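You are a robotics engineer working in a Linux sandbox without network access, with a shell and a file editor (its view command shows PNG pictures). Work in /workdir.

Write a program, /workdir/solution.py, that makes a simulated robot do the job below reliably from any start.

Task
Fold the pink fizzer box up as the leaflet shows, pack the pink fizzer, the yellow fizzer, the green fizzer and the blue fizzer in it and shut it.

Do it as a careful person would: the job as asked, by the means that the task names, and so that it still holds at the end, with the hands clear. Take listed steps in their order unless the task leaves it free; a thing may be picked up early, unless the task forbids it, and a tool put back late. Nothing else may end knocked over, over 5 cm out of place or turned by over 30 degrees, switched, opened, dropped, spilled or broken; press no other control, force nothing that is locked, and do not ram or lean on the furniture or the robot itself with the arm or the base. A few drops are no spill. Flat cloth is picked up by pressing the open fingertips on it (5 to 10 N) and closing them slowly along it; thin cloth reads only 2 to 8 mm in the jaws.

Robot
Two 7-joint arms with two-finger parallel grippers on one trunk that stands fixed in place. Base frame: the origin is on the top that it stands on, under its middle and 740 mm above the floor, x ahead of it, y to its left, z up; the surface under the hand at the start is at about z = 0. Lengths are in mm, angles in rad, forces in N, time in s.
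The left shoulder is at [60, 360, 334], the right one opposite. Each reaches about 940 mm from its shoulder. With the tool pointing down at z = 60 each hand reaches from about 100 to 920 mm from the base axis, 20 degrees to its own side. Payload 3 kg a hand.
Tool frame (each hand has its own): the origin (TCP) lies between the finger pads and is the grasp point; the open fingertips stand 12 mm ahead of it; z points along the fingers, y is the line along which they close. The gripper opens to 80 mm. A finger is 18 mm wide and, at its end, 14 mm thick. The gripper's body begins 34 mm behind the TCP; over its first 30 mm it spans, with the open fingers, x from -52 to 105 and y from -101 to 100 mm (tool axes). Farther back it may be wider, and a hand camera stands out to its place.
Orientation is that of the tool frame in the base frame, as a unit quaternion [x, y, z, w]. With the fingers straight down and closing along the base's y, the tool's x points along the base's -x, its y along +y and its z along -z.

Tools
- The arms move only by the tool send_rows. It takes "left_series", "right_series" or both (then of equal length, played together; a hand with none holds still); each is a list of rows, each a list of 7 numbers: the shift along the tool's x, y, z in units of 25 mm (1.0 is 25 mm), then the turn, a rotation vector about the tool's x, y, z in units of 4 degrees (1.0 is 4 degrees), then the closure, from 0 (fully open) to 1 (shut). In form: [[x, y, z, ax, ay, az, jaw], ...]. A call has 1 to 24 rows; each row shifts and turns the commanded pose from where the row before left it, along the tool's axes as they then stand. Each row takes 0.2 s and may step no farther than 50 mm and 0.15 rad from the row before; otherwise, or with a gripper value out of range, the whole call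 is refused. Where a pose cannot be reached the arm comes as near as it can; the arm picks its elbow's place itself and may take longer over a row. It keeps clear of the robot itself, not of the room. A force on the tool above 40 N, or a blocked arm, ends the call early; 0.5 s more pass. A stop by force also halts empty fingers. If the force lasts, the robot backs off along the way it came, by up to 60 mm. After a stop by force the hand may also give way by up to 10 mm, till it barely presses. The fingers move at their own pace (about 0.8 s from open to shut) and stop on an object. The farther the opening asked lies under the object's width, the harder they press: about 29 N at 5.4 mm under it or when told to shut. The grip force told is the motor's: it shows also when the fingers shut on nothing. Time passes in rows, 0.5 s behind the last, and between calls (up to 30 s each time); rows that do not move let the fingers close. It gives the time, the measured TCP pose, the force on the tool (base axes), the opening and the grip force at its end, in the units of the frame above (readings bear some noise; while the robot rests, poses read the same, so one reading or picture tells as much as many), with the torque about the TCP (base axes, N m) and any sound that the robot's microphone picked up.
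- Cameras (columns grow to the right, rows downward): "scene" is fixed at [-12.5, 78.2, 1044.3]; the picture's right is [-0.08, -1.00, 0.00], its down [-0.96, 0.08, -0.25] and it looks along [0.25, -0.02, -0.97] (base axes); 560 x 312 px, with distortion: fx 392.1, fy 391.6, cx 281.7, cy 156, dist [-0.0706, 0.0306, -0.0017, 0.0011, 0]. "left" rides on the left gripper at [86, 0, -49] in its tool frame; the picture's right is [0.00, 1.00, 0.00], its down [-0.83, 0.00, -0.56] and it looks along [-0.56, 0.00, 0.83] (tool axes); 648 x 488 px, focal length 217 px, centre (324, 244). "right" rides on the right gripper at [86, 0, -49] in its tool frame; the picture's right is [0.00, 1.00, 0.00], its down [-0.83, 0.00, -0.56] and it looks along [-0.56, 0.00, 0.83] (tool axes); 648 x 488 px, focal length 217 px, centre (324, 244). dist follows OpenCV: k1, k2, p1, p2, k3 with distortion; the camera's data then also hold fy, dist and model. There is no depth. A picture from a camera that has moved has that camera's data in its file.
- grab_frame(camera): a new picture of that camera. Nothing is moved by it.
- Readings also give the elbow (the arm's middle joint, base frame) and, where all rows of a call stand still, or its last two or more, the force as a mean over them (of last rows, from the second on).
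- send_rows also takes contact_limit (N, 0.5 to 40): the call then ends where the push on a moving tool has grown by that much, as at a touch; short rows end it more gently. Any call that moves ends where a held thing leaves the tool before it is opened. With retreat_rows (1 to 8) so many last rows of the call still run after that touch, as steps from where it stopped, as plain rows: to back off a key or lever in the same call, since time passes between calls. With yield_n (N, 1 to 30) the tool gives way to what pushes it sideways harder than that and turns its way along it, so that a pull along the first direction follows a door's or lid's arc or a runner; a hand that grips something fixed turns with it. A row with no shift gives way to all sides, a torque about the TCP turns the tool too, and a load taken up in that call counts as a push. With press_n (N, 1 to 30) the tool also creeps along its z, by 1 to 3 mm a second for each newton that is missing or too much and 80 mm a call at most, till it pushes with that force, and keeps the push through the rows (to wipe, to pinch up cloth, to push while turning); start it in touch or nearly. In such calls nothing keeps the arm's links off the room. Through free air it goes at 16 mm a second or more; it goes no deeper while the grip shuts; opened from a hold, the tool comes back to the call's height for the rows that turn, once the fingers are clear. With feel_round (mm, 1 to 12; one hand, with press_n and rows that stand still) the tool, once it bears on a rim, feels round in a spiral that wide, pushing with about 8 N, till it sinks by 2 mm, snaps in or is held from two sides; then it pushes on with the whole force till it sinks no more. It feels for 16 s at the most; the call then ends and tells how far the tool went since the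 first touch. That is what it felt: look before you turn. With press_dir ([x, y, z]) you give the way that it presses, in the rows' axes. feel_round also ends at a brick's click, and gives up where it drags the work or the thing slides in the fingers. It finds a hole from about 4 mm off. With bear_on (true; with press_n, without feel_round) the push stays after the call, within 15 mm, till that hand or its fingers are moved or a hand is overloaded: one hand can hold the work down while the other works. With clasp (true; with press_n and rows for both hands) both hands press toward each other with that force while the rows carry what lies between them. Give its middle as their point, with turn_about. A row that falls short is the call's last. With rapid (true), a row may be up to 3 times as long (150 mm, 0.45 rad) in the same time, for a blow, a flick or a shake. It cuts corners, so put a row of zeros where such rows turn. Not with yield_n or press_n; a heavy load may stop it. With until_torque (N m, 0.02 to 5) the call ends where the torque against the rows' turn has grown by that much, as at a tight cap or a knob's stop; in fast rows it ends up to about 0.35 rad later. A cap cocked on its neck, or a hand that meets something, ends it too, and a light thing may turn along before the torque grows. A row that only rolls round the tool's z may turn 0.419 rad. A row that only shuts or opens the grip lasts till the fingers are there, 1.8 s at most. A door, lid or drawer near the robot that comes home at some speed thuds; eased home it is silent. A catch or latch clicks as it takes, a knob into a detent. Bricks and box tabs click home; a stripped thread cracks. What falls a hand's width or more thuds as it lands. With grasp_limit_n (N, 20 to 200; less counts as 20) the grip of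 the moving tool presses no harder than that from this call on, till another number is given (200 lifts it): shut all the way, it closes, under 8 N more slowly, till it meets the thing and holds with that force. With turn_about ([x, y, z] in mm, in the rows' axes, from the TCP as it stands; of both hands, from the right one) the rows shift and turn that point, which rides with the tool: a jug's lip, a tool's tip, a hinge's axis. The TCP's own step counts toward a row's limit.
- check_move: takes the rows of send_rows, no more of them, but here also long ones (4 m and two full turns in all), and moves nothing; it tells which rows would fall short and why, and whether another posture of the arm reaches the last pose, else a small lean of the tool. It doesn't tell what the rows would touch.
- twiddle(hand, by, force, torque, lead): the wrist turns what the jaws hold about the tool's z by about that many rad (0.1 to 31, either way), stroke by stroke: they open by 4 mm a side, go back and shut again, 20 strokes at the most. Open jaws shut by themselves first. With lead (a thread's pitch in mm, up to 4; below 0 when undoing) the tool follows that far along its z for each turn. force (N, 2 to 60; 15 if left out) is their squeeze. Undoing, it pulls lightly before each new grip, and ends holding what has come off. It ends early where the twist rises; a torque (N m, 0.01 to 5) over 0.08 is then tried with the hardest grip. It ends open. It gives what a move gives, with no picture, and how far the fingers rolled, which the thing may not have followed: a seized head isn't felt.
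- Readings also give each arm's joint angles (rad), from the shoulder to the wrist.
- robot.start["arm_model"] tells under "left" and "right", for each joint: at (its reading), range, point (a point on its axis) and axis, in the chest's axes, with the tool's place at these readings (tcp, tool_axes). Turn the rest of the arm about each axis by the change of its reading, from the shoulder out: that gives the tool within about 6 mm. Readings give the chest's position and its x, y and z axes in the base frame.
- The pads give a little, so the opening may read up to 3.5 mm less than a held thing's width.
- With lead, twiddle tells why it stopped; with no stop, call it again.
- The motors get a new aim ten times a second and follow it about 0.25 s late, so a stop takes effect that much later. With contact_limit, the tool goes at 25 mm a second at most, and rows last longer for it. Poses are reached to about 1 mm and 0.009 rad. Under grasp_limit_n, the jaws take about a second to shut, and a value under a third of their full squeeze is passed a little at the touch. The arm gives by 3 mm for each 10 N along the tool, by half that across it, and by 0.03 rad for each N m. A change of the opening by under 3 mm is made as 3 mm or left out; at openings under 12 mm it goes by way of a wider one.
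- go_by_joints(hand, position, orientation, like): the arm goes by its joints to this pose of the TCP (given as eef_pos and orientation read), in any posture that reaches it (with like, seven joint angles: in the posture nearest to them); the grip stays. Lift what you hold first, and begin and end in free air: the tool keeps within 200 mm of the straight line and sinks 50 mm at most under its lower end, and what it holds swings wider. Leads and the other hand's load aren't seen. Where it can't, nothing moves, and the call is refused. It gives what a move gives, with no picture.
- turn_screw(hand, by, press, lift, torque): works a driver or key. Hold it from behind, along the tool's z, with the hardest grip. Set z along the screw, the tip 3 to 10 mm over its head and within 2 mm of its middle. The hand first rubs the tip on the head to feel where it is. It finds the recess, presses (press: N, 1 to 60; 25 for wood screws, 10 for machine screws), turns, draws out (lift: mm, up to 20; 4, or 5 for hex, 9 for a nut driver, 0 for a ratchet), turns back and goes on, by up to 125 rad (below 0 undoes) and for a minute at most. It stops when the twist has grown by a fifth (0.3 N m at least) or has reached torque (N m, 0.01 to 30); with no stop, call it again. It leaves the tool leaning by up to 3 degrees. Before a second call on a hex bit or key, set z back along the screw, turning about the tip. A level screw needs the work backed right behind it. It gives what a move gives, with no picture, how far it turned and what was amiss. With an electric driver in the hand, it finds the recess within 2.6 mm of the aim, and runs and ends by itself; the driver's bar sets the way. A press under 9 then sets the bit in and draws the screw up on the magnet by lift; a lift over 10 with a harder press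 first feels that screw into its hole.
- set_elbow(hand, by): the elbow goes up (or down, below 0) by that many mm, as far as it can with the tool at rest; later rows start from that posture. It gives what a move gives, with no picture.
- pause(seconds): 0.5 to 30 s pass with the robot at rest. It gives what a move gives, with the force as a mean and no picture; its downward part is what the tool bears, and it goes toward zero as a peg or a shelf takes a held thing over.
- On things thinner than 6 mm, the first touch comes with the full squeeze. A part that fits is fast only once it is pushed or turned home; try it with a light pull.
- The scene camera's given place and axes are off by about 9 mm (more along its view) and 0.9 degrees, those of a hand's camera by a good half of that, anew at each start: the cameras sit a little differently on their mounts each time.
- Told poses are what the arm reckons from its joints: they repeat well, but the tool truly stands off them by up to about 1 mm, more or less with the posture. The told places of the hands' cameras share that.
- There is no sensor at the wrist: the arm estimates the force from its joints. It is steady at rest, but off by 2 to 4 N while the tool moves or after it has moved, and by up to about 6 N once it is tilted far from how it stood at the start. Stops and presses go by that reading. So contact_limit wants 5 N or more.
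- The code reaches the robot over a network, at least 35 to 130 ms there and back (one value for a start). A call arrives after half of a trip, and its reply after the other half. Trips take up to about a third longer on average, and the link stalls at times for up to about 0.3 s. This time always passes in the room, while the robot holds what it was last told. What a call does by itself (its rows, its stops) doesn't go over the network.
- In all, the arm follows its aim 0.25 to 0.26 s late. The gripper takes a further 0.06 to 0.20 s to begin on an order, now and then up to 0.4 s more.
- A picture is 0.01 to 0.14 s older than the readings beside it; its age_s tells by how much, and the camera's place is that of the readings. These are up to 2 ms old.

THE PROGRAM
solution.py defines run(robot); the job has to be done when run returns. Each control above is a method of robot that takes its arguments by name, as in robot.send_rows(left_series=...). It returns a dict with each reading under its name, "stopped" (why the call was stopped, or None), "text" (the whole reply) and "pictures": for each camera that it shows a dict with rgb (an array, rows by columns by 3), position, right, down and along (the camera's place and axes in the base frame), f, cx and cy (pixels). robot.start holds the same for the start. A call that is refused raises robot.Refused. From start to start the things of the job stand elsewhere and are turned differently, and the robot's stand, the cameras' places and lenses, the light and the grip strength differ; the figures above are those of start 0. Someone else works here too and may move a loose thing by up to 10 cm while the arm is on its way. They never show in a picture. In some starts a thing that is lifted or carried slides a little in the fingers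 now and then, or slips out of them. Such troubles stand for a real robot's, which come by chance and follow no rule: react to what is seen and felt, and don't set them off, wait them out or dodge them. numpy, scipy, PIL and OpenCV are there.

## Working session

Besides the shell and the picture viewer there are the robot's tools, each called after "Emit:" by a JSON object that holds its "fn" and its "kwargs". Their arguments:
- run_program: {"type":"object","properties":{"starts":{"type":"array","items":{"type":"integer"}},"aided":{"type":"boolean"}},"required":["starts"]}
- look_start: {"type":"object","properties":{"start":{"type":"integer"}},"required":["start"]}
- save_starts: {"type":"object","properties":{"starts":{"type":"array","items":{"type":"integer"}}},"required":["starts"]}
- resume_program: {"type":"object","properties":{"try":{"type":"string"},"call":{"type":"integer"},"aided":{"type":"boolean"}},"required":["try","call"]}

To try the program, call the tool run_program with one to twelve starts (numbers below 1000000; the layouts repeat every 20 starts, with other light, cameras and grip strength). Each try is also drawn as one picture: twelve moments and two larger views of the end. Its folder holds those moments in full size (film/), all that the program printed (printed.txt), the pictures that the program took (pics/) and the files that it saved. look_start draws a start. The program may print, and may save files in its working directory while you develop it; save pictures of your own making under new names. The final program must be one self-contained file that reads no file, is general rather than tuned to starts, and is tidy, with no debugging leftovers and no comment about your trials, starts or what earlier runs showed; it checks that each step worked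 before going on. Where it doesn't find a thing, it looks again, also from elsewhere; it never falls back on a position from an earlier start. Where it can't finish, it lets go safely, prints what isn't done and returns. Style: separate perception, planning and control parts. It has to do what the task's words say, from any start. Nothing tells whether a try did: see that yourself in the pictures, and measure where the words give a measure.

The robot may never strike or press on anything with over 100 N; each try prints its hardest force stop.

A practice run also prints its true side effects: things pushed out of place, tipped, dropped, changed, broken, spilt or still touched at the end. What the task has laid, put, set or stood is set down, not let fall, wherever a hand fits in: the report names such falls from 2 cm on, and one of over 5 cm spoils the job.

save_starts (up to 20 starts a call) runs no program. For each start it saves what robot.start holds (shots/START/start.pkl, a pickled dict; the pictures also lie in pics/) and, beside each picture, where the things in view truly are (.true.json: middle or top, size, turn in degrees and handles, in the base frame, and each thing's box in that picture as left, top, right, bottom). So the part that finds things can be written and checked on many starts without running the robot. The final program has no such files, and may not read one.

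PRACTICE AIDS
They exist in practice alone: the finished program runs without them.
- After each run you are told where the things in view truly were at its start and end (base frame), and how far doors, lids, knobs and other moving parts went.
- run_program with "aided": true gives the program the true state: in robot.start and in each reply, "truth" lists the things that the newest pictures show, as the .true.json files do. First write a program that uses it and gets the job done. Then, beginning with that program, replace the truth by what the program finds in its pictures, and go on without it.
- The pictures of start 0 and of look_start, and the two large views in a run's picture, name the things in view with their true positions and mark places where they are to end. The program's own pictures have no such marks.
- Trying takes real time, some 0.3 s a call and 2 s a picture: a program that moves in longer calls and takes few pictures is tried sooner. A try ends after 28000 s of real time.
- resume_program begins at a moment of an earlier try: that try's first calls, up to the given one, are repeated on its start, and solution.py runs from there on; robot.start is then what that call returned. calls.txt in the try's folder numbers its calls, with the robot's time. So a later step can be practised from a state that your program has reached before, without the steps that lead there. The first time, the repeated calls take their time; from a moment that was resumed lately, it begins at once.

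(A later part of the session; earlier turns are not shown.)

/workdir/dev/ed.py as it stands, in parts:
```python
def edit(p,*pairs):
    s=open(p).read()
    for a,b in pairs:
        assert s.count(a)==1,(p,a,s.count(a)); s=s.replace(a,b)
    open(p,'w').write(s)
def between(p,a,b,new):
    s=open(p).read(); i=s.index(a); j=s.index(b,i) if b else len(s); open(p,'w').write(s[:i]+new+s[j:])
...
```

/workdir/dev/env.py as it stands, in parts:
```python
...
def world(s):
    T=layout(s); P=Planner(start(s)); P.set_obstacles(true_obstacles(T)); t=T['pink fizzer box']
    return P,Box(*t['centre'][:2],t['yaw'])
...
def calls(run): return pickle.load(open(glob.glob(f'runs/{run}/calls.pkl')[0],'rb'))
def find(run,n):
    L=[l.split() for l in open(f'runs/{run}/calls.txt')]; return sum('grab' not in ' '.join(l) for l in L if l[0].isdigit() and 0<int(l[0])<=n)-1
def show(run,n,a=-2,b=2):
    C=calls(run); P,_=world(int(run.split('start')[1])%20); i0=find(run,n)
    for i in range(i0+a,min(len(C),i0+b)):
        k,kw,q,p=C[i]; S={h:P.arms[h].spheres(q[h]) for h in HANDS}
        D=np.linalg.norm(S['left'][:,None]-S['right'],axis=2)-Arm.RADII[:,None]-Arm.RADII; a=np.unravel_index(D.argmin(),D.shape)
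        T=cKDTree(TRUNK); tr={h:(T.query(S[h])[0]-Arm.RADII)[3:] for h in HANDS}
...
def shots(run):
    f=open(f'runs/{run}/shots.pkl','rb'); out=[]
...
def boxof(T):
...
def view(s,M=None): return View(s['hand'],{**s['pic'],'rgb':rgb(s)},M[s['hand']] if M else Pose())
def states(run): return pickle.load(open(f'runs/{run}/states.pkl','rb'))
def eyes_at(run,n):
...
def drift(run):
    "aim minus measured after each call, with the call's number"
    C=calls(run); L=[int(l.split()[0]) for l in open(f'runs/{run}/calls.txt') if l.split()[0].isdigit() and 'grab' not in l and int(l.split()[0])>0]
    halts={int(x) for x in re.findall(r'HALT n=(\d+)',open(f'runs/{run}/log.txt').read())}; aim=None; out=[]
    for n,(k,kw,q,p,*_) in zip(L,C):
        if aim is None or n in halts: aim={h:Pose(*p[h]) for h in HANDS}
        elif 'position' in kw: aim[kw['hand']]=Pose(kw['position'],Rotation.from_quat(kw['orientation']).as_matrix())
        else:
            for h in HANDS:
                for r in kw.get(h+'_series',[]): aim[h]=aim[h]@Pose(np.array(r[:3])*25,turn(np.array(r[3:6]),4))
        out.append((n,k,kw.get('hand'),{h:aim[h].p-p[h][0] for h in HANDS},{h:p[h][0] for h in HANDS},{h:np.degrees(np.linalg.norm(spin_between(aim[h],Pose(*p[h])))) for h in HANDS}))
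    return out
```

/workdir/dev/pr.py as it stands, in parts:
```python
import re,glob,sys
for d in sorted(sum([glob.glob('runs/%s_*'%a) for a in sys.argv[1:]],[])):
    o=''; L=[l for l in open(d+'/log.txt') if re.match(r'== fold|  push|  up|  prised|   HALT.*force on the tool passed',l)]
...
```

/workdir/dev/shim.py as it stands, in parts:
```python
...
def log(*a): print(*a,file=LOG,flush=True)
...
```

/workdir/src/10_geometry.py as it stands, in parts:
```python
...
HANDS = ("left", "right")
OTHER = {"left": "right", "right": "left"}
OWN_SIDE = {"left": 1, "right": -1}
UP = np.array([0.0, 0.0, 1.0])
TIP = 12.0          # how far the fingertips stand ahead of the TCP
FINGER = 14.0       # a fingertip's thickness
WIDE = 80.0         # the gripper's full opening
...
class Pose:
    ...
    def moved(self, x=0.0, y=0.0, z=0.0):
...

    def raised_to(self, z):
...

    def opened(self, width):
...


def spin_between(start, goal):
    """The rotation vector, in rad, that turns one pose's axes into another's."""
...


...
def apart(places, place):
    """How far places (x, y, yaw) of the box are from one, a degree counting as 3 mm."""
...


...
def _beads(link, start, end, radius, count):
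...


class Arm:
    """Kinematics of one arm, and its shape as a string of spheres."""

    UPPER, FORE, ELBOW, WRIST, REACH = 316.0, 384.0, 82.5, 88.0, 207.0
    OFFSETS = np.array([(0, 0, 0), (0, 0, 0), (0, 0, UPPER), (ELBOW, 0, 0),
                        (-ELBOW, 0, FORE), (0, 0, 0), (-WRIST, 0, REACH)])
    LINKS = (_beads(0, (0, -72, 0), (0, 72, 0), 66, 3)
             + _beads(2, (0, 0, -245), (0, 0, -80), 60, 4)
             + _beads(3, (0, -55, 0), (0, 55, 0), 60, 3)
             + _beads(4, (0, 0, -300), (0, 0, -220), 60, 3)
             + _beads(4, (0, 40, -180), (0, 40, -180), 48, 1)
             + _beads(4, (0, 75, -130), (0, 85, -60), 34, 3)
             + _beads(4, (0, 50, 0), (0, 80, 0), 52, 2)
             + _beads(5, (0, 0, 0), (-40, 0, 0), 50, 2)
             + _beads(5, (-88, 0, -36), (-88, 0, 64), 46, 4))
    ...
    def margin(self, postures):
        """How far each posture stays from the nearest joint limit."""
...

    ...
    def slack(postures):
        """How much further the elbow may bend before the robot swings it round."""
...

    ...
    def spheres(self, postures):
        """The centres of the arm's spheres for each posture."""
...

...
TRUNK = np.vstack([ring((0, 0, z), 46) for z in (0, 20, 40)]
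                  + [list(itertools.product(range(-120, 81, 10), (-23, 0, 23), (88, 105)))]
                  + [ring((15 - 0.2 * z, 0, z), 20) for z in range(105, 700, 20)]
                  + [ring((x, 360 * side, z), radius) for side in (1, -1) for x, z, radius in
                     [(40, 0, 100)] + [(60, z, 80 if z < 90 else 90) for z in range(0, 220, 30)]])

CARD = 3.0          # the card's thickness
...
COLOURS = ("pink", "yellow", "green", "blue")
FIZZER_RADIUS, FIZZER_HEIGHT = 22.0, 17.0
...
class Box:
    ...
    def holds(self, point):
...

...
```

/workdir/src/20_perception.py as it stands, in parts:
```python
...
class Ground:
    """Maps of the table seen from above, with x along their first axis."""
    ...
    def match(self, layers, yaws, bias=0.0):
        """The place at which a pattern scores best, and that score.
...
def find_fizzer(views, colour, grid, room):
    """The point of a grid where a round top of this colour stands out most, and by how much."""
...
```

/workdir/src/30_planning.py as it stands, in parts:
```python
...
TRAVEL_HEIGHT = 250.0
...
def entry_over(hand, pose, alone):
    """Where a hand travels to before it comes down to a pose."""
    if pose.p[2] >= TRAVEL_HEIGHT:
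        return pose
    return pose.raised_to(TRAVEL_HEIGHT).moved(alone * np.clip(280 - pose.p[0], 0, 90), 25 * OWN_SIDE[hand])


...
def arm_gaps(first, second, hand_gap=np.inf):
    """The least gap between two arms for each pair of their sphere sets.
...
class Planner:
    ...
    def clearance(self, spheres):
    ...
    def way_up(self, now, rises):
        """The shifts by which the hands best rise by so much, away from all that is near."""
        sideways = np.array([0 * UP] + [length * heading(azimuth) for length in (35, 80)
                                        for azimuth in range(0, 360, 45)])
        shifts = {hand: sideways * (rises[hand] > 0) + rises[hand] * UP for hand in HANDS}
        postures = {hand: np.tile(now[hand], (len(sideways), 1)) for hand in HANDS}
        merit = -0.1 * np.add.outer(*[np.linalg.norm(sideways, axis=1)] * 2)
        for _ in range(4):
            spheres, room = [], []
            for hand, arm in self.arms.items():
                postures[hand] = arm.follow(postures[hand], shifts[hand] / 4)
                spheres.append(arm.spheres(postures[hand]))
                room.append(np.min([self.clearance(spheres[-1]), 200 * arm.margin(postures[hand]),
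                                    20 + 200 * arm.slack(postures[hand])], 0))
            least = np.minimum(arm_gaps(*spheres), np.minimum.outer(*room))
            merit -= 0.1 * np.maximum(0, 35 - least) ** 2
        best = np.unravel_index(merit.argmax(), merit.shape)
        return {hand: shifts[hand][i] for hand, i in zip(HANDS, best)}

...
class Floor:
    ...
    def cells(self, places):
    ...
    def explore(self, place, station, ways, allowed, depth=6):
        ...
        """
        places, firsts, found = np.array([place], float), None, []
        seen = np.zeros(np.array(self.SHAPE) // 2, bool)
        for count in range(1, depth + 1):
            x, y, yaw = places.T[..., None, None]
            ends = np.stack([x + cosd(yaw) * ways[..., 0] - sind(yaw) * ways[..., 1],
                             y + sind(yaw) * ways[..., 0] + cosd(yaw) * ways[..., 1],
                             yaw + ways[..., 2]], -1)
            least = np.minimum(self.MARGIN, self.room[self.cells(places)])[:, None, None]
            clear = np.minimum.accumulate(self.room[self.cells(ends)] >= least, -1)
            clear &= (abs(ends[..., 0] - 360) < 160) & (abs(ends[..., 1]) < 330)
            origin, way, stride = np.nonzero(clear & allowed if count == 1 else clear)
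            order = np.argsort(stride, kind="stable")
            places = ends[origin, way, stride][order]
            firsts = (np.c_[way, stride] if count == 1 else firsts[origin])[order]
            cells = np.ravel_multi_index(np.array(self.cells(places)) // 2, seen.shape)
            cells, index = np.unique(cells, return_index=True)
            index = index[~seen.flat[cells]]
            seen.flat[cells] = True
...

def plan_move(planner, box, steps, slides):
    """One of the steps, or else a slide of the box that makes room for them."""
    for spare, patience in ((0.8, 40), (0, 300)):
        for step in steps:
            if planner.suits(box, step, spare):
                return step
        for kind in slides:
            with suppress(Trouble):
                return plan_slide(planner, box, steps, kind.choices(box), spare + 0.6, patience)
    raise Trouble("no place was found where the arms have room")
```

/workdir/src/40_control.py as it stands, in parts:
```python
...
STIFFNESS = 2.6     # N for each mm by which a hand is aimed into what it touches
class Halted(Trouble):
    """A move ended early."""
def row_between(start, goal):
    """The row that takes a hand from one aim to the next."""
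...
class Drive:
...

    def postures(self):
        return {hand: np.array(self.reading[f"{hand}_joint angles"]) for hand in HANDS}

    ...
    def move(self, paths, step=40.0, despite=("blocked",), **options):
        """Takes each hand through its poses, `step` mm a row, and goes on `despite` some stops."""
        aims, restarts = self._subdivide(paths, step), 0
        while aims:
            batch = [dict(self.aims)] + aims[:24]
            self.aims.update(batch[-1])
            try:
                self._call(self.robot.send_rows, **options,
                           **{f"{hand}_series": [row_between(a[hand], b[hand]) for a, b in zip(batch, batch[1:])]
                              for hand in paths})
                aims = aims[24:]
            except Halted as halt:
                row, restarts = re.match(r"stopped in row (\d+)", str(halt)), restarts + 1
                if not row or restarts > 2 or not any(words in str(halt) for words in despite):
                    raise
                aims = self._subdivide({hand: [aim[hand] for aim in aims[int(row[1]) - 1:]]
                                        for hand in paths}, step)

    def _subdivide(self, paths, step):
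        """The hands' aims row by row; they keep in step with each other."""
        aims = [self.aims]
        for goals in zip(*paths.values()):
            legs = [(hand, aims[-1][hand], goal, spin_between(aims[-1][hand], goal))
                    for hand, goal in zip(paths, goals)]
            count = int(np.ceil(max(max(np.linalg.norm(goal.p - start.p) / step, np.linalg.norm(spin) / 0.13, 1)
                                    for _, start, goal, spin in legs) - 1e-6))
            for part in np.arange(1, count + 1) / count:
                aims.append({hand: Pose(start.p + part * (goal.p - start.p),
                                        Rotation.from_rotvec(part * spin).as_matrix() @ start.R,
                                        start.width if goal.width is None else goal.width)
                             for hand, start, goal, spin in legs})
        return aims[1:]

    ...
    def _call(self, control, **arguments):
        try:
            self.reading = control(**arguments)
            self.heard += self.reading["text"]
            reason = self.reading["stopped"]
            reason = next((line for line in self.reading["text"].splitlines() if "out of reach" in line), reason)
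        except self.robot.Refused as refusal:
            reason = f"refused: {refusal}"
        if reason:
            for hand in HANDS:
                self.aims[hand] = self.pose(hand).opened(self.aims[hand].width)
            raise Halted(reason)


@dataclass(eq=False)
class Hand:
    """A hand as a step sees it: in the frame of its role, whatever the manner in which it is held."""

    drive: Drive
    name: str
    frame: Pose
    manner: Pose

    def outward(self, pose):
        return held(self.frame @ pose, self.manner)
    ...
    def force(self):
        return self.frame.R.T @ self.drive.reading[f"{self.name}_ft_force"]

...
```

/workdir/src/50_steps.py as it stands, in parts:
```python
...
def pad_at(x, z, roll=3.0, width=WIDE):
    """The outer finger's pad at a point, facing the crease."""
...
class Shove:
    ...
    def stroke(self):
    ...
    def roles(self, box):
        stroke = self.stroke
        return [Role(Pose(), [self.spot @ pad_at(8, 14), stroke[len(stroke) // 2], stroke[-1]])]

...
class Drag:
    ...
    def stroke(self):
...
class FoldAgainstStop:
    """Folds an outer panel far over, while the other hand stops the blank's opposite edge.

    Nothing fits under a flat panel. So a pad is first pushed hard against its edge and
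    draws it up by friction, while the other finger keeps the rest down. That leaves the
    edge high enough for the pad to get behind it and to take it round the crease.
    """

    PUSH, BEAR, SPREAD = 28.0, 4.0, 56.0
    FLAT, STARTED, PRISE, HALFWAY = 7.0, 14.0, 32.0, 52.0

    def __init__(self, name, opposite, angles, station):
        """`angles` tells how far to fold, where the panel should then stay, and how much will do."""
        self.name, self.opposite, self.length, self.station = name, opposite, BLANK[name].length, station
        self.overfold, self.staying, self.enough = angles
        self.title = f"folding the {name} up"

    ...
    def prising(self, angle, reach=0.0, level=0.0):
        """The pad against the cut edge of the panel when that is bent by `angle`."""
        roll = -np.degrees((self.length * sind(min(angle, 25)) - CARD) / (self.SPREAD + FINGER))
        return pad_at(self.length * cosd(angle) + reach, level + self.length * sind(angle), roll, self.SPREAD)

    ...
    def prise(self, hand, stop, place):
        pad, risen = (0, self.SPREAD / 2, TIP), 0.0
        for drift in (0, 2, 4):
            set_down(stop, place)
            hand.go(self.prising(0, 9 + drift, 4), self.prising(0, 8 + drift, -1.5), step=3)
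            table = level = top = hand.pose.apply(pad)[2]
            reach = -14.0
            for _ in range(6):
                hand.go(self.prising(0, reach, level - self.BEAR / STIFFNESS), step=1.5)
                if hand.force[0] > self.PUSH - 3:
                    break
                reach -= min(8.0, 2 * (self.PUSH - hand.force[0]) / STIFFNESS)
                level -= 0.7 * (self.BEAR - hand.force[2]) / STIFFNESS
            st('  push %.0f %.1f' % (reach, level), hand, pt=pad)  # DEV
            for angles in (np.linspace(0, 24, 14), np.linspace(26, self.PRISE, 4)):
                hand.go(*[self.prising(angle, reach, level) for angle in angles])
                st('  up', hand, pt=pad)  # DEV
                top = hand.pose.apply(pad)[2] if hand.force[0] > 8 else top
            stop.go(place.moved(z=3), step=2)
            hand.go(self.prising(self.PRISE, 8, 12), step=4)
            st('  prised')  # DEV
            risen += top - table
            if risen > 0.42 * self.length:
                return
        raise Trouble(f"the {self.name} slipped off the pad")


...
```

```bash
cd /workdir; cat > dev/t.py <<'E'
from env import *
for run,n,a,b in (('107_start45',61,-2,4),('107_start45',161,-1,3),('107_start41',170,-1,3)):
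    print(run,n); show(run,n,a,b)
    C=calls(run); i0=find(run,n)
    for i in range(i0,i0+b):
        kw=C[i][1]
        if 'like' in kw: print('    goal',kw['hand'],np.round(kw['position']),np.array2string(np.array(kw['like']),precision=2))
E
python3 dev/t.py; grep -n -B6 -A12 "HALT n=61 " runs/107_start45/log.txt | cut -c1-170
```

```text
107_start45 61
-2 other right gap 132 21 18 l [350 127 262] q[ 0.71 -0.34  0.05  2.6  -0.2   1.07 -0.7 ] tr142(3) r [ 400 -217  262] q[ 0.46 -0.38  0.04  2.65 -0.26  1.02 -0.93] tr140(3)
-1 other right gap 267 21 18 l [350 127 262] q[ 0.71 -0.34  0.05  2.6  -0.2   1.07 -0.7 ] tr142(3) r [ 330 -330  412] q[ 0.1  -0.94  0.01  2.64  0.    1.44 -1.47] tr109(3)
0 other left gap 267 21 18 l [350 127 262] q[ 0.71 -0.34  0.05  2.6  -0.2   1.07 -0.7 ] tr142(3) r [ 330 -330  412] q[ 0.1  -0.94  0.01  2.64  0.    1.44 -1.47] tr109(3)
1 other left gap 415 18 18 l [330 330 412] q[ 0.1  -0.95  0.    2.64  0.01  1.44 -1.47] tr109(3) r [ 330 -330  412] q[ 0.11 -0.94  0.01  2.64  0.    1.45 -1.47] tr109(3)
2 other left gap 415 18 18 l [330 330 412] q[ 0.1  -0.95  0.    2.64  0.01  1.44 -1.47] tr109(3) r [ 330 -330  412] q[ 0.11 -0.94  0.01  2.64  0.    1.45 -1.47] tr109(3)
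3 other left gap 415 18 18 l [330 330 412] q[ 0.1  -0.95  0.    2.64  0.01  1.44 -1.47] tr109(3) r [ 330 -330  412] q[ 0.11 -0.94  0.01  2.64  0.    1.45 -1.47] tr109(3)
    goal left [ 115. -160.  250.] [ 1.86  0.03 -0.4   2.26  0.04  0.85 -2.88]
    goal left [330. 330. 412.] [ 0.1  -0.94  0.01  2.64  0.    1.44 -1.47]
    goal left [ 115. -160.  250.] [ 1.86  0.03 -0.4   2.26  0.04  0.85 -2.88]
    goal left [ 115. -160.  250.] [ 1.86  0.03 -0.4   2.26  0.04  0.85 -2.88]
107_start45 161
-1 other right gap 8 32 2 l [ 134 -167  250] q[ 1.58  0.05 -0.15  2.23  0.03  0.85  0.12] tr69(15) r [ 331 -330  412] q[ 0.1  -0.94  0.01  2.64  0.01  1.44 -1.47] tr109(3)
0 other left gap 266 21 18 l [350 127 262] q[ 0.71 -0.34  0.04  2.6  -0.2   1.07 -0.7 ] tr142(3) r [ 331 -329  412] q[ 0.1  -0.94  0.01  2.64  0.01  1.44 -1.47] tr109(3)
1 other right gap 131 21 18 l [350 127 262] q[ 0.71 -0.34  0.04  2.6  -0.2   1.07 -0.7 ] tr142(3) r [ 401 -217  262] q[ 0.46 -0.38  0.04  2.65 -0.26  1.02 -0.94] tr140(3)
2 other right gap 267 21 18 l [350 127 261] q[ 0.71 -0.34  0.04  2.6  -0.2   1.07 -0.7 ] tr142(3) r [ 330 -330  412] q[ 0.11 -0.94  0.    2.64  0.    1.44 -1.46] tr109(3)
    goal left [350. 127. 262.] [ 0.73 -0.34  0.03  2.6  -0.21  1.07 -0.7 ]
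    goal right [ 400. -217.  262.] [ 0.46 -0.38  0.03  2.65 -0.26  1.02 -0.93]
    goal right [ 330. -330.  412.] [ 0.1  -0.94  0.01  2.64  0.    1.44 -1.47]
107_start41 170
-1 rows lr gap 37 41 0 l [ 112 -187  250] q[ 1.49  0.1  -0.02  2.17  0.02  0.87  0.03] tr58(15) r [ 370 -152  250] q[ 1.73 -0.81 -1.13  2.61 -0.7   1.18 -0.56] tr117(3)
0 other right gap 37 41 0 l [ 112 -187  250] q[ 1.49  0.1  -0.02  2.17  0.02  0.87  0.03] tr58(15) r [ 370 -152  250] q[ 1.73 -0.81 -1.13  2.61 -0.7   1.18 -0.56] tr117(3)
1 rows lr gap 38 40 0 l [ 112 -187  280] q[ 1.49  0.06 -0.02  2.13  0.02  0.95  0.03] tr61(15) r [ 370 -152  280] q[ 1.7  -0.83 -1.05  2.57 -0.66  1.26 -0.57] tr116(3)
2 other right gap 38 40 0 l [ 112 -187  280] q[ 1.49  0.06 -0.02  2.13  0.02  0.95  0.03] tr61(15) r [ 370 -152  280] q[ 1.7  -0.83 -1.05  2.57 -0.66  1.26 -0.57] tr116(3)
    goal right [ 330. -330.  412.] [ 0.1  -0.95  0.01  2.64  0.    1.44 -1.47]
    goal right [ 330. -330.  412.] [ 0.1  -0.95  0.01  2.64  0.    1.44 -1.47]
15-== shoving the blank to where the arms have room [-79.6  16.7 -23.7] la ra
16-   gap 84 l m0.74 room 14 r m0.46 room inf
17-   stayed [ 2.8 -1.5  0.1] 0.96
18-  shoved l[ -40.1 -100.8    3.6] w80 F[ 0 -1  0] box=282,-115,2/-157/0
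19-seen n=59 0.99 (280,-114,202) | err [-1.2  0.3 -0. ]
20-== folding the left side up  rc la
21:   HALT n=61 refused: it found no way there; nothing moved
22-   HALT n=63 refused: it found no way there; nothing moved
23-   HALT n=64 refused: it found no way there; nothing moved
24-   HALT n=65 refused: it found no way there; nothing moved
25-   HALT n=66 refused: it found no way there; nothing moved
26-   HALT n=67 refused: it found no way there; nothing moved
27-   HALT n=68 refused: it found no way there; nothing moved
28-   HALT n=69 refused: it found no way there; nothing moved
29-   TROUBLE there is no clear way for the arms
30-seen n=74 0.99 (280,-114,202) | err [-1.4  0.2 -0. ]
31-   slide 21 2 to [ 294.8 -135.8  196.4] in 1 tested 1
32-== shoving the blank to where the arms have room [-4.8 24.9 -6.6] la ra
33-   gap 126 l m0.42 room inf r m0.39 room inf
```

```bash
cd /workdir; cat > dev/t.py <<'E'
from env import *
import collections
P,_=world(0); T=cKDTree(TRUNK)
def rep(h,q0,q1,qo):
    S=P.arms[h].spheres(np.linspace(q0,q1,16)); O=P.arms[OTHER[h]].spheres(qo)
    D=np.linalg.norm(S[:,:,None]-O,axis=3)-Arm.RADII[:,None]-Arm.RADII; tr=(T.query(S)[0]-Arm.RADII)[:,3:]
    f=lambda d:'%.0f%s'%(d.min(),tuple(int(x) for x in np.unravel_index(d.argmin(),d.shape)))
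    return D.min(),D[0].min(),D[-1].min(),tr.min(),'start %s goal %s path %s trunk %s goal %.0f'%(f(D[0]),f(D[-1]),f(D),f(tr),tr[-1].min())
ok=[]
for d in sorted(glob.glob('runs/10[4-7]_*')):
    run=d[5:]
    try: C=calls(run)
    except: continue
    L=[int(l.split()[0]) for l in open(f'runs/{run}/calls.txt') if l.split()[0].isdigit() and 'grab' not in l and int(l.split()[0])>0]
    if len(L)!=len(C): continue
    ref={int(x) for x in re.findall(r'HALT n=(\d+) refused',open(f'runs/{run}/log.txt').read())}; last=None
    for i,(n,c) in enumerate(zip(L,C)):
        if 'like' in c[1]:
            h=c[1]['hand']; r=rep(h,C[i-1][2][h],np.array(c[1]['like']),c[2][OTHER[h]])
            if n in ref:
                if r[-1][:30]!=last: print(run,n,h[0],np.round(c[1]['position']),r[-1])
                last=r[-1][:30]
            else: ok.append((r,run,n))
print(len(ok))
for k in (0,1,2,3):
    print('ok lowest',k)
    for r,run,n in sorted(ok,key=lambda o:o[0][k])[:4]: print('  ',run,n,r[-1])
E
python3 dev/t.py
```

```text
915
ok lowest 0
   107_start49 529 start -1(22, 32) goal 267(21, 18) path -1(0, 22, 32) trunk 69(0, 44) goal 142
   107_start49 528 start 37(12, 21) goal -1(32, 22) path -1(15, 32, 22) trunk 109(15, 0) goal 109
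   107_start55 595 start 39(21, 14) goal 155(21, 18) path -0(5, 22, 18) trunk 74(0, 44) goal 142
   104_start23 276 start 42(21, 15) goal 162(21, 18) path 2(5, 22, 18) trunk 79(0, 44) goal 142
ok lowest 1
   107_start49 529 start -1(22, 32) goal 267(21, 18) path -1(0, 22, 32) trunk 69(0, 44) goal 142
   107_start49 124 start 6(32, 2) goal 267(21, 18) path 6(0, 32, 2) trunk 75(0, 44) goal 142
   107_start37 196 start 12(39, 41) goal 132(21, 21) path 12(0, 39, 41) trunk 140(15, 0) goal 140
   107_start49 31 start 14(32, 2) goal 268(21, 18) path 14(0, 32, 2) trunk 87(0, 44) goal 142
ok lowest 2
   107_start49 528 start 37(12, 21) goal -1(32, 22) path -1(15, 32, 22) trunk 109(15, 0) goal 109
   107_start49 123 start 38(12, 21) goal 6(2, 32) path 6(15, 2, 32) trunk 109(15, 0) goal 109
   104_start23 281 start 147(21, 18) goal 14(21, 14) path 9(13, 21, 15) trunk 128(15, 29) goal 128
   107_start49 30 start 27(0, 41) goal 14(2, 32) path 14(15, 2, 32) trunk 109(15, 0) goal 109
ok lowest 3
   107_start37 58 start 159(19, 22) goal 132(21, 21) path 91(11, 18, 22) trunk 33(0, 39) goal 140
   107_start30 152 start 63(25, 18) goal 115(21, 21) path 10(6, 22, 18) trunk 37(0, 15) goal 142
   107_start37 100 start 58(25, 18) goal 132(21, 21) path 27(5, 22, 18) trunk 42(0, 15) goal 142
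   107_start22 475 start 168(41, 42) goal 76(41, 0) path 49(9, 26, 42) trunk 44(15, 13) goal 44
```

```bash
cd /workdir; cat > dev/t.py <<'E'
from env import *
P,_=world(0); T=cKDTree(TRUNK)
def rep(h,q0,q1,qo):
    S=P.arms[h].spheres(np.linspace(q0,q1,16)); O=P.arms[OTHER[h]].spheres(qo)
    D=np.linalg.norm(S[:,:,None]-O,axis=3)-Arm.RADII[:,None]-Arm.RADII; tr=(T.query(S)[0]-Arm.RADII)[:,3:]
    f=lambda d:'%.0f%s'%(d.min(),tuple(int(x) for x in np.unravel_index(d.argmin(),d.shape)))
    return D.min(),D[0].min(),D[-1].min(),tr.min(),'start %s goal %s path %s trunk %s goal %.0f'%(f(D[0]),f(D[-1]),f(D),f(tr),tr[-1].min())
for d in sorted(glob.glob('runs/%s_*'%sys.argv[1])):
    run=d[5:]
    try: C=calls(run)
    except: continue
    last=set()
    for i,c in enumerate(C):
        if 'like' in c[1] and i:
            h=c[1]['hand']
            if abs(c[2][h]-C[i-1][2][h]).max()<1e-9:
                r=rep(h,C[i-1][2][h],np.array(c[1]['like']),c[2][OTHER[h]])
                if r[-1][:30] not in last: print(run,i,h[0],C[i][3][h][0].round(),np.round(c[1]['position']),r[-1],'dq7 %.1f'%(c[1]['like'][6]-c[2][h][6]))
                last.add(r[-1][:30])
E
cp dev/t.py dev/refusals.py; python3 dev/t.py '10[4-7]'; python3 - <<'E'
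import sys; sys.path.insert(0,'dev')
from env import *
for i,(l,c,r) in enumerate(Arm.LINKS+Arm.HAND): print(i,l,c,r,end=' | ')
E
```

```text
104_start26 51 r [ 429. -183.  250.] [ 330. -330.  412.] start 48(15, 21) goal 2(2, 32) path 2(15, 2, 32) trunk 109(15, 0) goal 109 dq7 -0.6
104_start26 491 l [350. 127. 262.] [350. 127. 262.] start 132(21, 18) goal 132(21, 18) path 132(15, 21, 18) trunk 142(0, 0) goal 142 dq7 -0.0
104_start28 102 r [ 542. -203.  251.] [ 330. -330.  412.] start 45(12, 21) goal -6(32, 21) path -6(15, 32, 21) trunk 109(15, 0) goal 109 dq7 -0.3
104_start28 283 l [350. 127. 261.] [350. 127. 262.] start 225(21, 18) goal 224(21, 18) path 224(15, 21, 18) trunk 142(0, 0) goal 142 dq7 0.0
107_start30 19 l [350. 127. 262.] [350. 127. 262.] start 219(21, 18) goal 219(21, 18) path 219(15, 21, 18) trunk 142(0, 0) goal 142 dq7 -0.0
107_start41 21 l [350. 127. 262.] [ 123. -168.  250.] start 87(21, 21) goal 44(41, 0) path -1(10, 22, 18) trunk 59(15, 12) goal 59 dq7 0.9
107_start41 24 r [ 393. -112.  250.] [ 393. -112.  250.] start 87(21, 21) goal 87(21, 21) path 87(15, 21, 21) trunk 111(15, 0) goal 111 dq7 0.0
107_start41 137 r [ 370. -152.  250.] [ 330. -330.  412.] start 37(0, 41) goal -2(2, 32) path -2(15, 2, 32) trunk 109(15, 0) goal 109 dq7 -0.9
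107_start41 139 r [ 370. -152.  280.] [ 330. -330.  412.] start 38(0, 40) goal -5(2, 32) path -5(15, 2, 32) trunk 109(15, 0) goal 109 dq7 -0.9
107_start41 141 r [ 370. -152.  310.] [ 330. -330.  412.] start 42(0, 40) goal 2(2, 32) path 2(15, 2, 32) trunk 109(15, 0) goal 109 dq7 -0.9
107_start41 143 r [ 370. -152.  340.] [ 330. -330.  412.] start 52(0, 40) goal 17(2, 47) path 17(15, 2, 47) trunk 109(15, 0) goal 109 dq7 -0.9
107_start45 43 l [350. 127. 262.] [ 115. -160.  250.] start 267(21, 18) goal 6(26, 2) path 6(15, 26, 2) trunk 53(15, 13) goal 53 dq7 -2.2
107_start45 45 l [330. 330. 412.] [ 115. -160.  250.] start 415(18, 18) goal 6(26, 2) path 6(15, 26, 2) trunk 53(15, 13) goal 53 dq7 -1.4
107_start45 89 r [ 386. -108.  310.] [ 330. -330.  412.] start 41(14, 21) goal -8(2, 32) path -8(15, 2, 32) trunk 109(15, 0) goal 109 dq7 -0.6
107_start45 91 r [ 387. -108.  340.] [ 330. -330.  412.] start 39(14, 21) goal 8(2, 32) path 8(15, 2, 32) trunk 109(15, 0) goal 109 dq7 -0.6
107_start45 126 l [350. 127. 261.] [ 105. -170.  250.] start 267(21, 18) goal 5(32, 2) path 5(15, 32, 2) trunk 45(15, 12) goal 45 dq7 0.9
107_start49 249 l [350. 126. 261.] [350. 127. 262.] start 157(21, 18) goal 158(21, 18) path 157(0, 21, 18) trunk 142(15, 0) goal 142 dq7 -0.0
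107_start55 327 l [350. 127. 261.] [350. 127. 262.] start 132(21, 21) goal 132(21, 21) path 132(15, 21, 21) trunk 142(15, 0) goal 142 dq7 0.0
0 0 [  0. -72.   0.] 66 | 1 0 [0. 0. 0.] 66 | 2 0 [ 0. 72.  0.] 66 | 3 2 [   0.    0. -245.] 60 | 4 2 [   0.    0. -190.] 60 | 5 2 [   0.    0. -135.] 60 | 6 2 [  0.   0. -80.] 60 | 7 3 [  0. -55.   0.] 60 | 8 3 [0. 0. 0.] 60 | 9 3 [ 0. 55.  0.] 60 | 10 4 [   0.    0. -300.] 60 | 11 4 [   0.    0. -260.] 60 | 12 4 [   0.    0. -220.] 60 | 13 4 [   0.   40. -180.] 48 | 14 4 [   0.   75. -130.] 34 | 15 4 [  0.  80. -95.] 34 | 16 4 [  0.  85. -60.] 34 | 17 4 [ 0. 50.  0.] 52 | 18 4 [ 0. 80.  0.] 52 | 19 5 [0. 0. 0.] 50 | 20 5 [-40.   0.   0.] 50 | 21 5 [-88.   0. -36.] 46 | 22 5 [-88.    0.   -2.7] 46 | 23 5 [-88.    0.   30.7] 46 | 24 5 [-88.   0.  64.] 46 | 25 6 [   0.  -62. -122.] 34 | 26 6 [  0. -72. -60.] 31 | 27 6 [  0. -48. -60.] 31 | 28 6 [  0. -24. -60.] 31 | 29 6 [  0.   0. -60.] 31 | 30 6 [  0.  24. -60.] 31 | 31 6 [  0.  48. -60.] 31 | 32 6 [  0.  72. -60.] 31 | 33 6 [  0. -78. -80.] 26 | 34 6 [  0. -52. -80.] 26 | 35 6 [  0. -26. -80.] 26 | 36 6 [  0.   0. -80.] 26 | 37 6 [  0.  26. -80.] 26 | 38 6 [  0.  52. -80.] 26 | 39 6 [  0.  78. -80.] 26 | 40 6 [-38.   0. -52.] 22 | 41 6 [-38.   0. -72.] 22 | 42 6 [ 93.   0. -60.] 22 | 43 6 [ 45.   0. -82.] 10 | 44 6 [ 57.5   0.  -77. ] 10 | 45 6 [ 70.   0. -72.] 10 | 46 6 [  0. -47. -10.] 14 | 47 6 [  0.  47. -10.] 14 | 
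```

```bash
cd /workdir; cat > dev/t.py <<'E'
from env import *
def sh(run,i0,i1,hand):
    C=calls(run); P,_=world(0)
    for i in range(i0,i1):
        k,kw,q,p=C[i][:4]; S={h:P.arms[h].spheres(q[h]) for h in HANDS}
        T=cKDTree(TRUNK); tr=(T.query(S[hand])[0]-Arm.RADII)[3:]
        print(i,k,''.join(x[0]+str(len(kw[x])) for x in kw if 'series' in x) or kw.get('hand'),'gap %.0f'%arm_gaps(*S.values()),p[hand][0].round().astype(int),np.array2string(q[hand],precision=2),'tr%.0f(%d)'%(tr.min(),tr.argmin()+3))
if __name__=='__main__':
  print(world(0)[0].arms['right'].limits.T)
  i=find('107_start37',28); sh('107_start37',i-7,i+5,'right')
  i=find('107_start37',96); sh('107_start37',i-4,i+2,'left')
  i=find('107_start30',158); sh('107_start30',i-3,i+1,'left')
E
cp dev/t.py dev/sh.py; python3 dev/t.py; grep -n -B8 -A6 "HALT n=28 " runs/107_start37/log.txt | cut -c1-170;  grep -n -B7 -A3 "HALT n=96 " runs/107_start37/log.txt | cut -c1-170
```

```text
[[-2.9 -1.7 -2.9  0.1 -2.9 -0.6 -3.6]
 [ 2.9  1.7  2.9  3.   2.9  3.1  2.1]]
11 rows r8 gap 102 [210 -71  90] [ 0.24 -0.05  0.89  2.93  0.    0.28 -2.38] tr81(26)
12 rows r3 gap 116 [211 -72  27] [ 0.43  0.31  0.43  2.79 -1.06  0.2  -1.59] tr73(26)
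13 rows r5 gap 120 [211 -74  15] [ 0.44  0.36  0.39  2.75 -1.2   0.2  -1.48] tr74(18)
14 rows r24 gap 228 [ 258 -210   16] [ 0.24  0.3   0.09  2.84 -1.81  0.08 -1.57] tr37(18)
15 rows r17 gap 288 [ 308 -301   16] [ 0.1   0.33 -0.13  2.77 -2.05 -0.01 -1.83] tr72(18)
16 rows r1 gap 287 [ 305 -296   17] [ 0.11  0.32 -0.13  2.78 -2.04 -0.01 -1.83] tr68(18)
17 rows l3r3 gap 232 [ 304 -297   76] [ 1.14  0.3  -1.06  2.73 -2.37 -0.32 -1.36] tr107(41)
18 rows l7r7 gap 286 [ 305 -342  174] [ 2.18  0.24 -2.19  2.69 -2.85 -0.57 -0.99] tr88(26)
19 rows l1 gap 287 [ 305 -342  174] [ 2.17  0.24 -2.18  2.69 -2.85 -0.57 -0.98] tr89(26)
20 rows r3 gap 287 [ 305 -343  175] [ 2.18  0.24 -2.19  2.69 -2.85 -0.57 -0.99] tr88(26)
21 rows l4r4 gap 287 [ 306 -345  176] [ 2.17  0.24 -2.19  2.68 -2.85 -0.58 -1.  ] tr89(26)
22 rows l1 gap 287 [ 306 -345  176] [ 2.17  0.24 -2.19  2.68 -2.85 -0.58 -0.99] tr90(26)
70 other right gap 23 [ 171 -168  250] [ 1.13  0.06  0.24  2.23 -0.08  0.83 -0.55] tr89(15)
71 rows l8 gap 56 [  80 -192   90] [ 1.35  0.42  0.18  2.22 -0.26  0.5  -0.25] tr26(15)
72 rows l3 gap 66 [  80 -193   28] [ 1.38  0.57  0.13  2.18 -0.32  0.39 -0.19] tr23(18)
73 rows l5 gap 71 [  82 -194   15] [ 1.39  0.61  0.12  2.16 -0.33  0.37 -0.19] tr24(18)
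74 rows l24 gap 62 [ 126 -217   16] [ 1.34  0.65  0.1   2.07 -0.28  0.41 -0.24] tr9(41)
75 rows l1r1 gap 62 [ 125 -217   16] [ 1.34  0.65  0.1   2.07 -0.29  0.41 -0.24] tr9(41)
121 other right gap 131 [350 127 261] [ 0.74 -0.34  0.02  2.6  -0.21  1.07 -0.7 ] tr142(3)
122 other right gap 218 [350 127 261] [ 0.74 -0.34  0.02  2.6  -0.21  1.07 -0.7 ] tr142(3)
123 other left gap 46 [ 102 -186  250] [ 1.46  0.1   0.03  2.17  0.02  0.88 -0.1 ] tr50(15)
124 rows r7l7 gap 23 [ 102 -207  105] [ 1.45  0.41  0.04  2.15  0.    0.57 -0.09] tr15(41)
1-seen n=17 1.00 (324,-127,110) | err [-0.8 -1.8  0. ]
2-   slide 4 19 to [ 317.7 -241.3  169. ] in 2 tested 1
3-== shoving the blank to where the arms have room [-203.   -37.8   21.1] rc la
4-   gap 102 l m0.44 room inf r m0.11 room 81
5-   stayed [-0.5  0.8  0.1] 0.96
6-  shoved r[-157.9   74.2    3.6] w80 F[ 2 -1  0] box=433,-289,2/138/0
7:   HALT n=28 right hand out of reach, approached as far as the arm can: row 5 (row 5: joint 5, 6 at its
8-   ! right hand: row 5 (row 5: joint 5, 6 at its end (1 is at the shoulder); short by 29.0 mm and 0.0 rad)
9-   HALT n=30 right hand out of reach, approached as far as the arm can: row 1 (row 1: joint 5, 6 at its
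10-   ! right hand: row 1 (row 1: joint 5, 6 at its end (1 is at the shoulder); short by 27.0 mm and 0.0 rad)
11-   HALT n=31 right hand out of reach, approached as far as the arm can: row 1 (row 1: joint 5, 6 at its
12-   ! right hand: row 1 (row 1: joint 5, 6 at its end (1 is at the shoulder); short by 25.0 mm and 0.0 rad)
13-   HALT n=33 right hand out of reach, approached as far as the arm can: row 1 (row 1: joint 5, 6 at its
48-   stayed [0. 0. 0.] 0.95
49-  shoved r[  15.7 -102.9    3.8] w80 F[-2 -2  0] box=200,-147,2/156/0
50-seen n=88 0.98 (199,-148,156) | err [-0.7 -1.8 -0.6]
51-   slide 3 11 to [ 318.  -185.7  169. ] in 1 tested 1
52-== shoving the blank to where the arms have room [-123.6  -13.7   12.6] lc ra
53-   gap 56 l m0.82 room 26 r m0.42 room inf
54-   stayed [ 2.4 -0.6 -0.1] 0.94
55:   HALT n=96 left hand out of reach, approached as far as the arm can: row 9 (row 9: the arm would meet
56-   ! left hand: row 9 (row 9: the arm would meet the robot's body; short by 5.0 mm and 0.0 rad)
57-   TROUBLE left hand out of reach, approached as far as the arm can: ro
58-seen n=103 0.99 (233,-161,160) | err [-1.1 -1.4  0. ]
```

```bash
cd /workdir; cat > dev/t.py <<'E'
from env import *
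from multiprocessing import Pool
def one(d):
    run=d[5:]; out=[]
    try: S=shots(run); ST=states(run)
    except Exception: return out
    if not ST: return out
    e,_=eyes_at(run,min(ST)); grid = Ground(2).grid[80:380, 150:750] + (CARD + FIZZER_HEIGHT) * UP
    room = np.logical_and.accumulate(cKDTree(e.fixed[:, :2]).query(grid[..., :2], distance_upper_bound=15)[0] > 15)
    groups=[('survey',[s for s in S if s['tag']=='survey'])]; L=[s for s in S if s['tag']=='look']
    groups+=[('look',L[i:i+2]) for i in range(0,len(L),2) if boxof(L[i+1]['truth']).folds['back wall']>24 and boxof(L[i+1]['truth']).folds['lid']<30]
    for tag,g in groups:
        if not g: continue
        V=[view(s,e.mounts) for s in g]; T=g[-1]['truth']; o=tag[0]+':'
        for c in COLOURS:
            t=np.array(T[c+' fizzer']['centre']); near=np.linalg.norm(grid[...,:2]-t[:2],axis=2)<20
            p,a=find_fizzer(V,c,grid,room&near); _,b=find_fizzer(V,c,grid,room&~near)
            o+=' %s%02d/%02d(%d)'%(c[0].upper() if boxof(T).holds(t) else c[0],100*a,100*b,np.linalg.norm((p-t)[:2]))
        out.append(run[-2:]+o)
    return out
with Pool(2) as p:
    for o in p.imap(one,sorted(glob.glob('runs/104_*')+glob.glob('runs/107_*'))): print(*o,sep=' | ')
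E
time python3 dev/t.py; cp dev/t.py dev/fz.py
```

```text
23s: p109/77(0) y109/74(1) g106/77(0) b107/71(1) | 23l: p109/74(0) y108/71(1) g105/74(0) b106/66(1) | 23l: P101/73(2) y108/72(1) g104/74(0) b105/70(1) | 23l: P101/74(1) Y109/36(1) g103/73(0) b106/70(1) | 23l: P103/78(1) Y109/35(1) G109/28(2) b105/66(1) | 23l: P104/73(1) Y109/35(1) G109/32(2) B109/29(2)
24s: p108/76(1) y108/78(1) g108/72(3) b106/71(1) | 24l: p107/72(1) y107/79(1) g106/72(5) b105/63(1) | 24l: p107/83(1) y106/73(1) g106/67(5) b105/66(1) | 24l: P94/81(2) y107/75(1) g107/65(5) b105/62(3) | 24l: P97/77(2) Y109/39(2) g107/74(7) b105/54(1) | 24l: P97/82(1) Y108/40(0) G109/24(2) b104/60(2) | 24l: P102/84(1) Y109/42(2) G109/24(2) B109/34(2) | 24l: P102/83(2) Y108/48(0) G109/26(2) B109/30(1)
26s: p108/91(2) y108/85(0) g107/72(1) b108/84(0) | 26l: p107/82(1) y108/86(0) g106/73(1) b107/76(2) | 26l: p106/83(1) y107/88(0) g105/73(3) b107/69(2) | 26l: p107/86(1) y107/82(0) g106/66(3) b107/78(2) | 26l: p107/82(1) y108/81(0) g106/65(3) b107/72(2) | 26l: P92/72(1) y107/81(0) g105/70(3) b107/74(2) | 26l: P96/72(1) Y109/34(1) g106/78(3) b107/70(2) | 26l: P93/71(1) Y109/35(1) g103/74(3) b107/70(2) | 26l: P102/78(1) Y109/38(1) G109/33(1) b107/79(2) | 26l: P102/73(1) Y109/38(1) G109/36(1) B108/64(1) | 26l: P102/77(1) Y108/38(1) G109/33(1) B108/63(1) | 26l: P101/76(0) Y108/38(2) G109/32(1) B108/64(1)
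28s: p109/78(1) y108/73(1) g109/76(2) b108/68(2)
22s: p109/84(2) y109/79(1) g108/71(1) b107/64(0) | 22l: p106/77(0) y79/38(7) g68/17(5) b01/38(17) | 22l: p107/79(0) y79/34(7) g68/17(5) b01/34(13) | 22l: P97/78(0) y78/36(7) g67/22(5) b01/34(11) | 22l: P99/78(0) Y108/39(1) g76/29(6) b02/37(13) | 22l: P98/79(0) Y108/37(1) g80/19(4) b01/37(14) | 22l: P105/77(0) Y108/41(1) G109/34(0) b01/36(16) | 22l: P105/81(0) Y108/44(1) G109/39(0) B109/36(0) | 22l: P103/76(1) Y108/35(1) G108/32(1) B109/35(0)
30s: p109/79(2) y109/76(2) g109/75(4) b108/60(2)
37s: p109/79(2) y109/73(2) g109/92(2) b102/79(0) | 37l: p108/73(2) y108/28(2) g107/21(2) b99/61(2) | 37l: P103/71(1) y108/28(4) g107/20(2) b99/58(2) | 37l: P103/72(2) y108/27(4) g107/23(2) b97/60(2) | 37l: P99/77(2) y108/29(2) g108/25(2) b98/59(2) | 37l: P99/69(2) Y109/27(1) g107/19(2) b96/60(2) | 37l: P104/77(2) Y109/28(1) G108/35(1) b96/61(2) | 37l: P104/78(2) Y109/34(1) G109/32(1) B108/60(2)
40s: p109/81(1) y108/72(0) g107/67(0) b106/71(1)
41s: p107/80(2) y108/77(1) g108/103(1) b106/73(2)
45s: p107/76(2) y108/80(1) g108/65(1) b107/72(1)
49s: p108/86(1) y109/77(0) g109/72(1) b107/65(2)
55s: p108/78(4) y108/67(2) g108/43(2) b107/53(2) | 55l: p00/80(1121) y00/40(1054) g00/10(1088) b00/37(1019) | 55l: p00/76(1121) y00/46(1054) g00/10(1088) b00/36(1019) | 55l: p00/76(1121) y00/39(1054) g00/12(1088) b00/31(1019) | 55l: p00/78(1121) y00/33(1054) g00/11(1088) b00/33(1019) | 55l: p00/79(1121) y00/36(1054) g00/11(1088) b00/27(1019) | 55l: p00/78(1121) y00/36(1054) g00/10(1088) b00/34(1019) | 55l: p00/78(1121) y00/39(1054) g00/12(1088) b00/30(1019) | 55l: p00/80(1121) y00/40(1054) g00/09(1088) b00/35(1019)
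real	1m33.690s
user	2m34.779s
sys	0m9.105s
```

```bash
cd /workdir; cat > dev/t.py <<'E'
exec(open('dev/ed.py').read())
edit(S,("PUSH, BEAR, SPREAD = 28.0, 4.0, 56.0","PUSH, BEAR = 28.0, 4.0"),("(self.SPREAD + FINGER))","(WIDE + FINGER))"),(", roll, self.SPREAD)",", roll)"),
 ("(0, self.SPREAD / 2, TIP)","(0, WIDE / 2, TIP)"),("if hand.force[0] > 8 else top","if hand.force[0] > self.PUSH / 2 else top"),
 ("[self.spot @ pad_at(8, 14), stroke[len","[self.spot @ pad_at(8, 1), stroke[len"))
edit(G,("_beads(0, (0, -72, 0), (0, 72, 0), 66, 3)","_beads(0, (0, -72, 0), (0, 72, 0), 74, 3)"),
 ("[(40, 0, 100)] + [(60, z, 80 if z < 90 else 90)","[(40, 0, 100)] + [(60, z, 86 if z < 90 else 98)"))
edit(P,('''    """Where a hand travels to before it comes down to a pose."""
    if pose.p[2] >= TRAVEL_HEIGHT:
        return pose
    return pose.raised_to(TRAVEL_HEIGHT).moved(alone * np.clip(280 - pose.p[0], 0, 90), 25 * OWN_SIDE[hand])''',
'''    """Where a hand travels to before it comes down to a pose: above it, and away from the shoulders."""
    x, y, z = pose.p * (1, OWN_SIDE[hand], 1)
    if z >= TRAVEL_HEIGHT:
        return pose
    inward = np.clip(255 - np.hypot(x - 60, y + 360), 25, 75) * OWN_SIDE[hand]
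    return pose.raised_to(TRAVEL_HEIGHT).moved(alone * np.clip(280 - x, 0, 90), inward)'''),
('''                room.append(np.min([self.clearance(spheres[-1]), 200 * arm.margin(postures[hand]),
                                    20 + 200 * arm.slack(postures[hand])], 0))''',
'''                shoulder = np.linalg.norm(spheres[-1] - self.arms[OTHER[hand]].shoulder, axis=2) - Arm.RADII
                room.append(np.min([self.clearance(spheres[-1]), shoulder.min(1) - 130,
                                    200 * arm.margin(postures[hand]), 20 + 200 * arm.slack(postures[hand])], 0))'''),
('''            least = np.minimum(self.MARGIN, self.room[self.cells(places)])[:, None, None]
            clear = np.minimum.accumulate(self.room[self.cells(ends)] >= least, -1)
''','''            room, least = self.room[self.cells(ends)], self.room[self.cells(places)][:, None, None]
            least = least.clip(self.CELL[0] * (np.arange(ways.shape[1]) > 2), self.MARGIN)
            clear = np.minimum.accumulate(room >= least, -1) & (room > 0)
'''),("room\")\n\n\n\ndef plan_move","room\")\n\n\ndef plan_move"))
between(C,"        aims, restarts = self._subdivide(paths, step), 0\n","    def _subdivide",'''        aims, restarts = self._subdivide(paths, step), 0
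        while aims:
            batch, done = [dict(self.aims)] + aims[:24], 24
            self.aims.update(batch[-1])
            try:
                self._call(self.robot.send_rows, **options,
                           **{f"{hand}_series": [row_between(a[hand], b[hand]) for a, b in zip(batch, batch[1:])]
                              for hand in paths})
            except Halted as halt:
                row, restarts = re.match(r"stopped in row (\\d+)", str(halt)), restarts + 1
                if not row or restarts > 2 or not any(words in str(halt) for words in despite):
                    raise
                done = int(row[1]) - 1
            aims = self._subdivide({hand: [aim[hand] for aim in aims[done:]] for hand in paths}, step)

''')
edit(C,('''        if reason:
            for hand in HANDS:
                self.aims[hand] = self.pose(hand).opened(self.aims[hand].width)
            raise Halted(reason)
''','''        for hand in HANDS:
            self.aims[hand] = (self.pose(hand) if reason else self._true_aim(hand)).opened(self.aims[hand].width)
        if reason:
            raise Halted(reason)

    def _true_aim(self, hand):
        """The robot cuts rows short to keep its hands apart. That shows as a lag that no force explains."""
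        aim, pose, force = self.aims[hand], self.pose(hand), self.force(hand)
        load = np.linalg.norm(force)
        if (np.linalg.norm(pose.p - aim.p) < 2.5 + load / 2
                and np.degrees(np.linalg.norm(spin_between(pose, aim))) < 2 + load / 5):
            return aim
        log('   resync', hand, pose.p - aim.p, force, '%.1f' % np.degrees(np.linalg.norm(spin_between(pose, aim))))  # DEV
        return pose.moved(*-force * (1 - 3 / max(load, 3)) / STIFFNESS)
'''),('''    def postures(self):
''','''    def force(self, hand):
        return np.array(self.reading[f"{hand}_ft_force"])

    def postures(self):
'''),('self.drive.reading[f"{self.name}_ft_force"]','self.drive.force(self.name)'))
E
cat dev/ed.py; python3 dev/t.py; sed -n 34,60p src/40_control.py
```

```text
def edit(p,*pairs):
    s=open(p).read()
    for a,b in pairs:
        assert s.count(a)==1,(p,a,s.count(a)); s=s.replace(a,b)
    open(p,'w').write(s)
def between(p,a,b,new):
    s=open(p).read(); i=s.index(a); j=s.index(b,i) if b else len(s); open(p,'w').write(s[:i]+new+s[j:])
G,V,P,C,S,J=['src/'+n+'.py' for n in '10_geometry 20_perception 30_planning 40_control 50_steps 60_job'.split()]
        return {hand: np.array(self.reading[f"{hand}_joint angles"]) for hand in HANDS}

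    def picture(self, camera):
        return self.robot.grab_frame(camera=camera)["pictures"][camera]

    def move(self, paths, step=40.0, despite=("blocked",), **options):
        """Takes each hand through its poses, `step` mm a row, and goes on `despite` some stops."""
        aims, restarts = self._subdivide(paths, step), 0
        while aims:
            batch, done = [dict(self.aims)] + aims[:24], 24
            self.aims.update(batch[-1])
            try:
                self._call(self.robot.send_rows, **options,
                           **{f"{hand}_series": [row_between(a[hand], b[hand]) for a, b in zip(batch, batch[1:])]
                              for hand in paths})
            except Halted as halt:
                row, restarts = re.match(r"stopped in row (\d+)", str(halt)), restarts + 1
                if not row or restarts > 2 or not any(words in str(halt) for words in despite):
                    raise
                done = int(row[1]) - 1
            aims = self._subdivide({hand: [aim[hand] for aim in aims[done:]] for hand in paths}, step)

    def _subdivide(self, paths, step):
        """The hands' aims row by row; they keep in step with each other."""
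        aims = [self.aims]
        for goals in zip(*paths.values()):
            legs = [(hand, aims[-1][hand], goal, spin_between(aims[-1][hand], goal))
```

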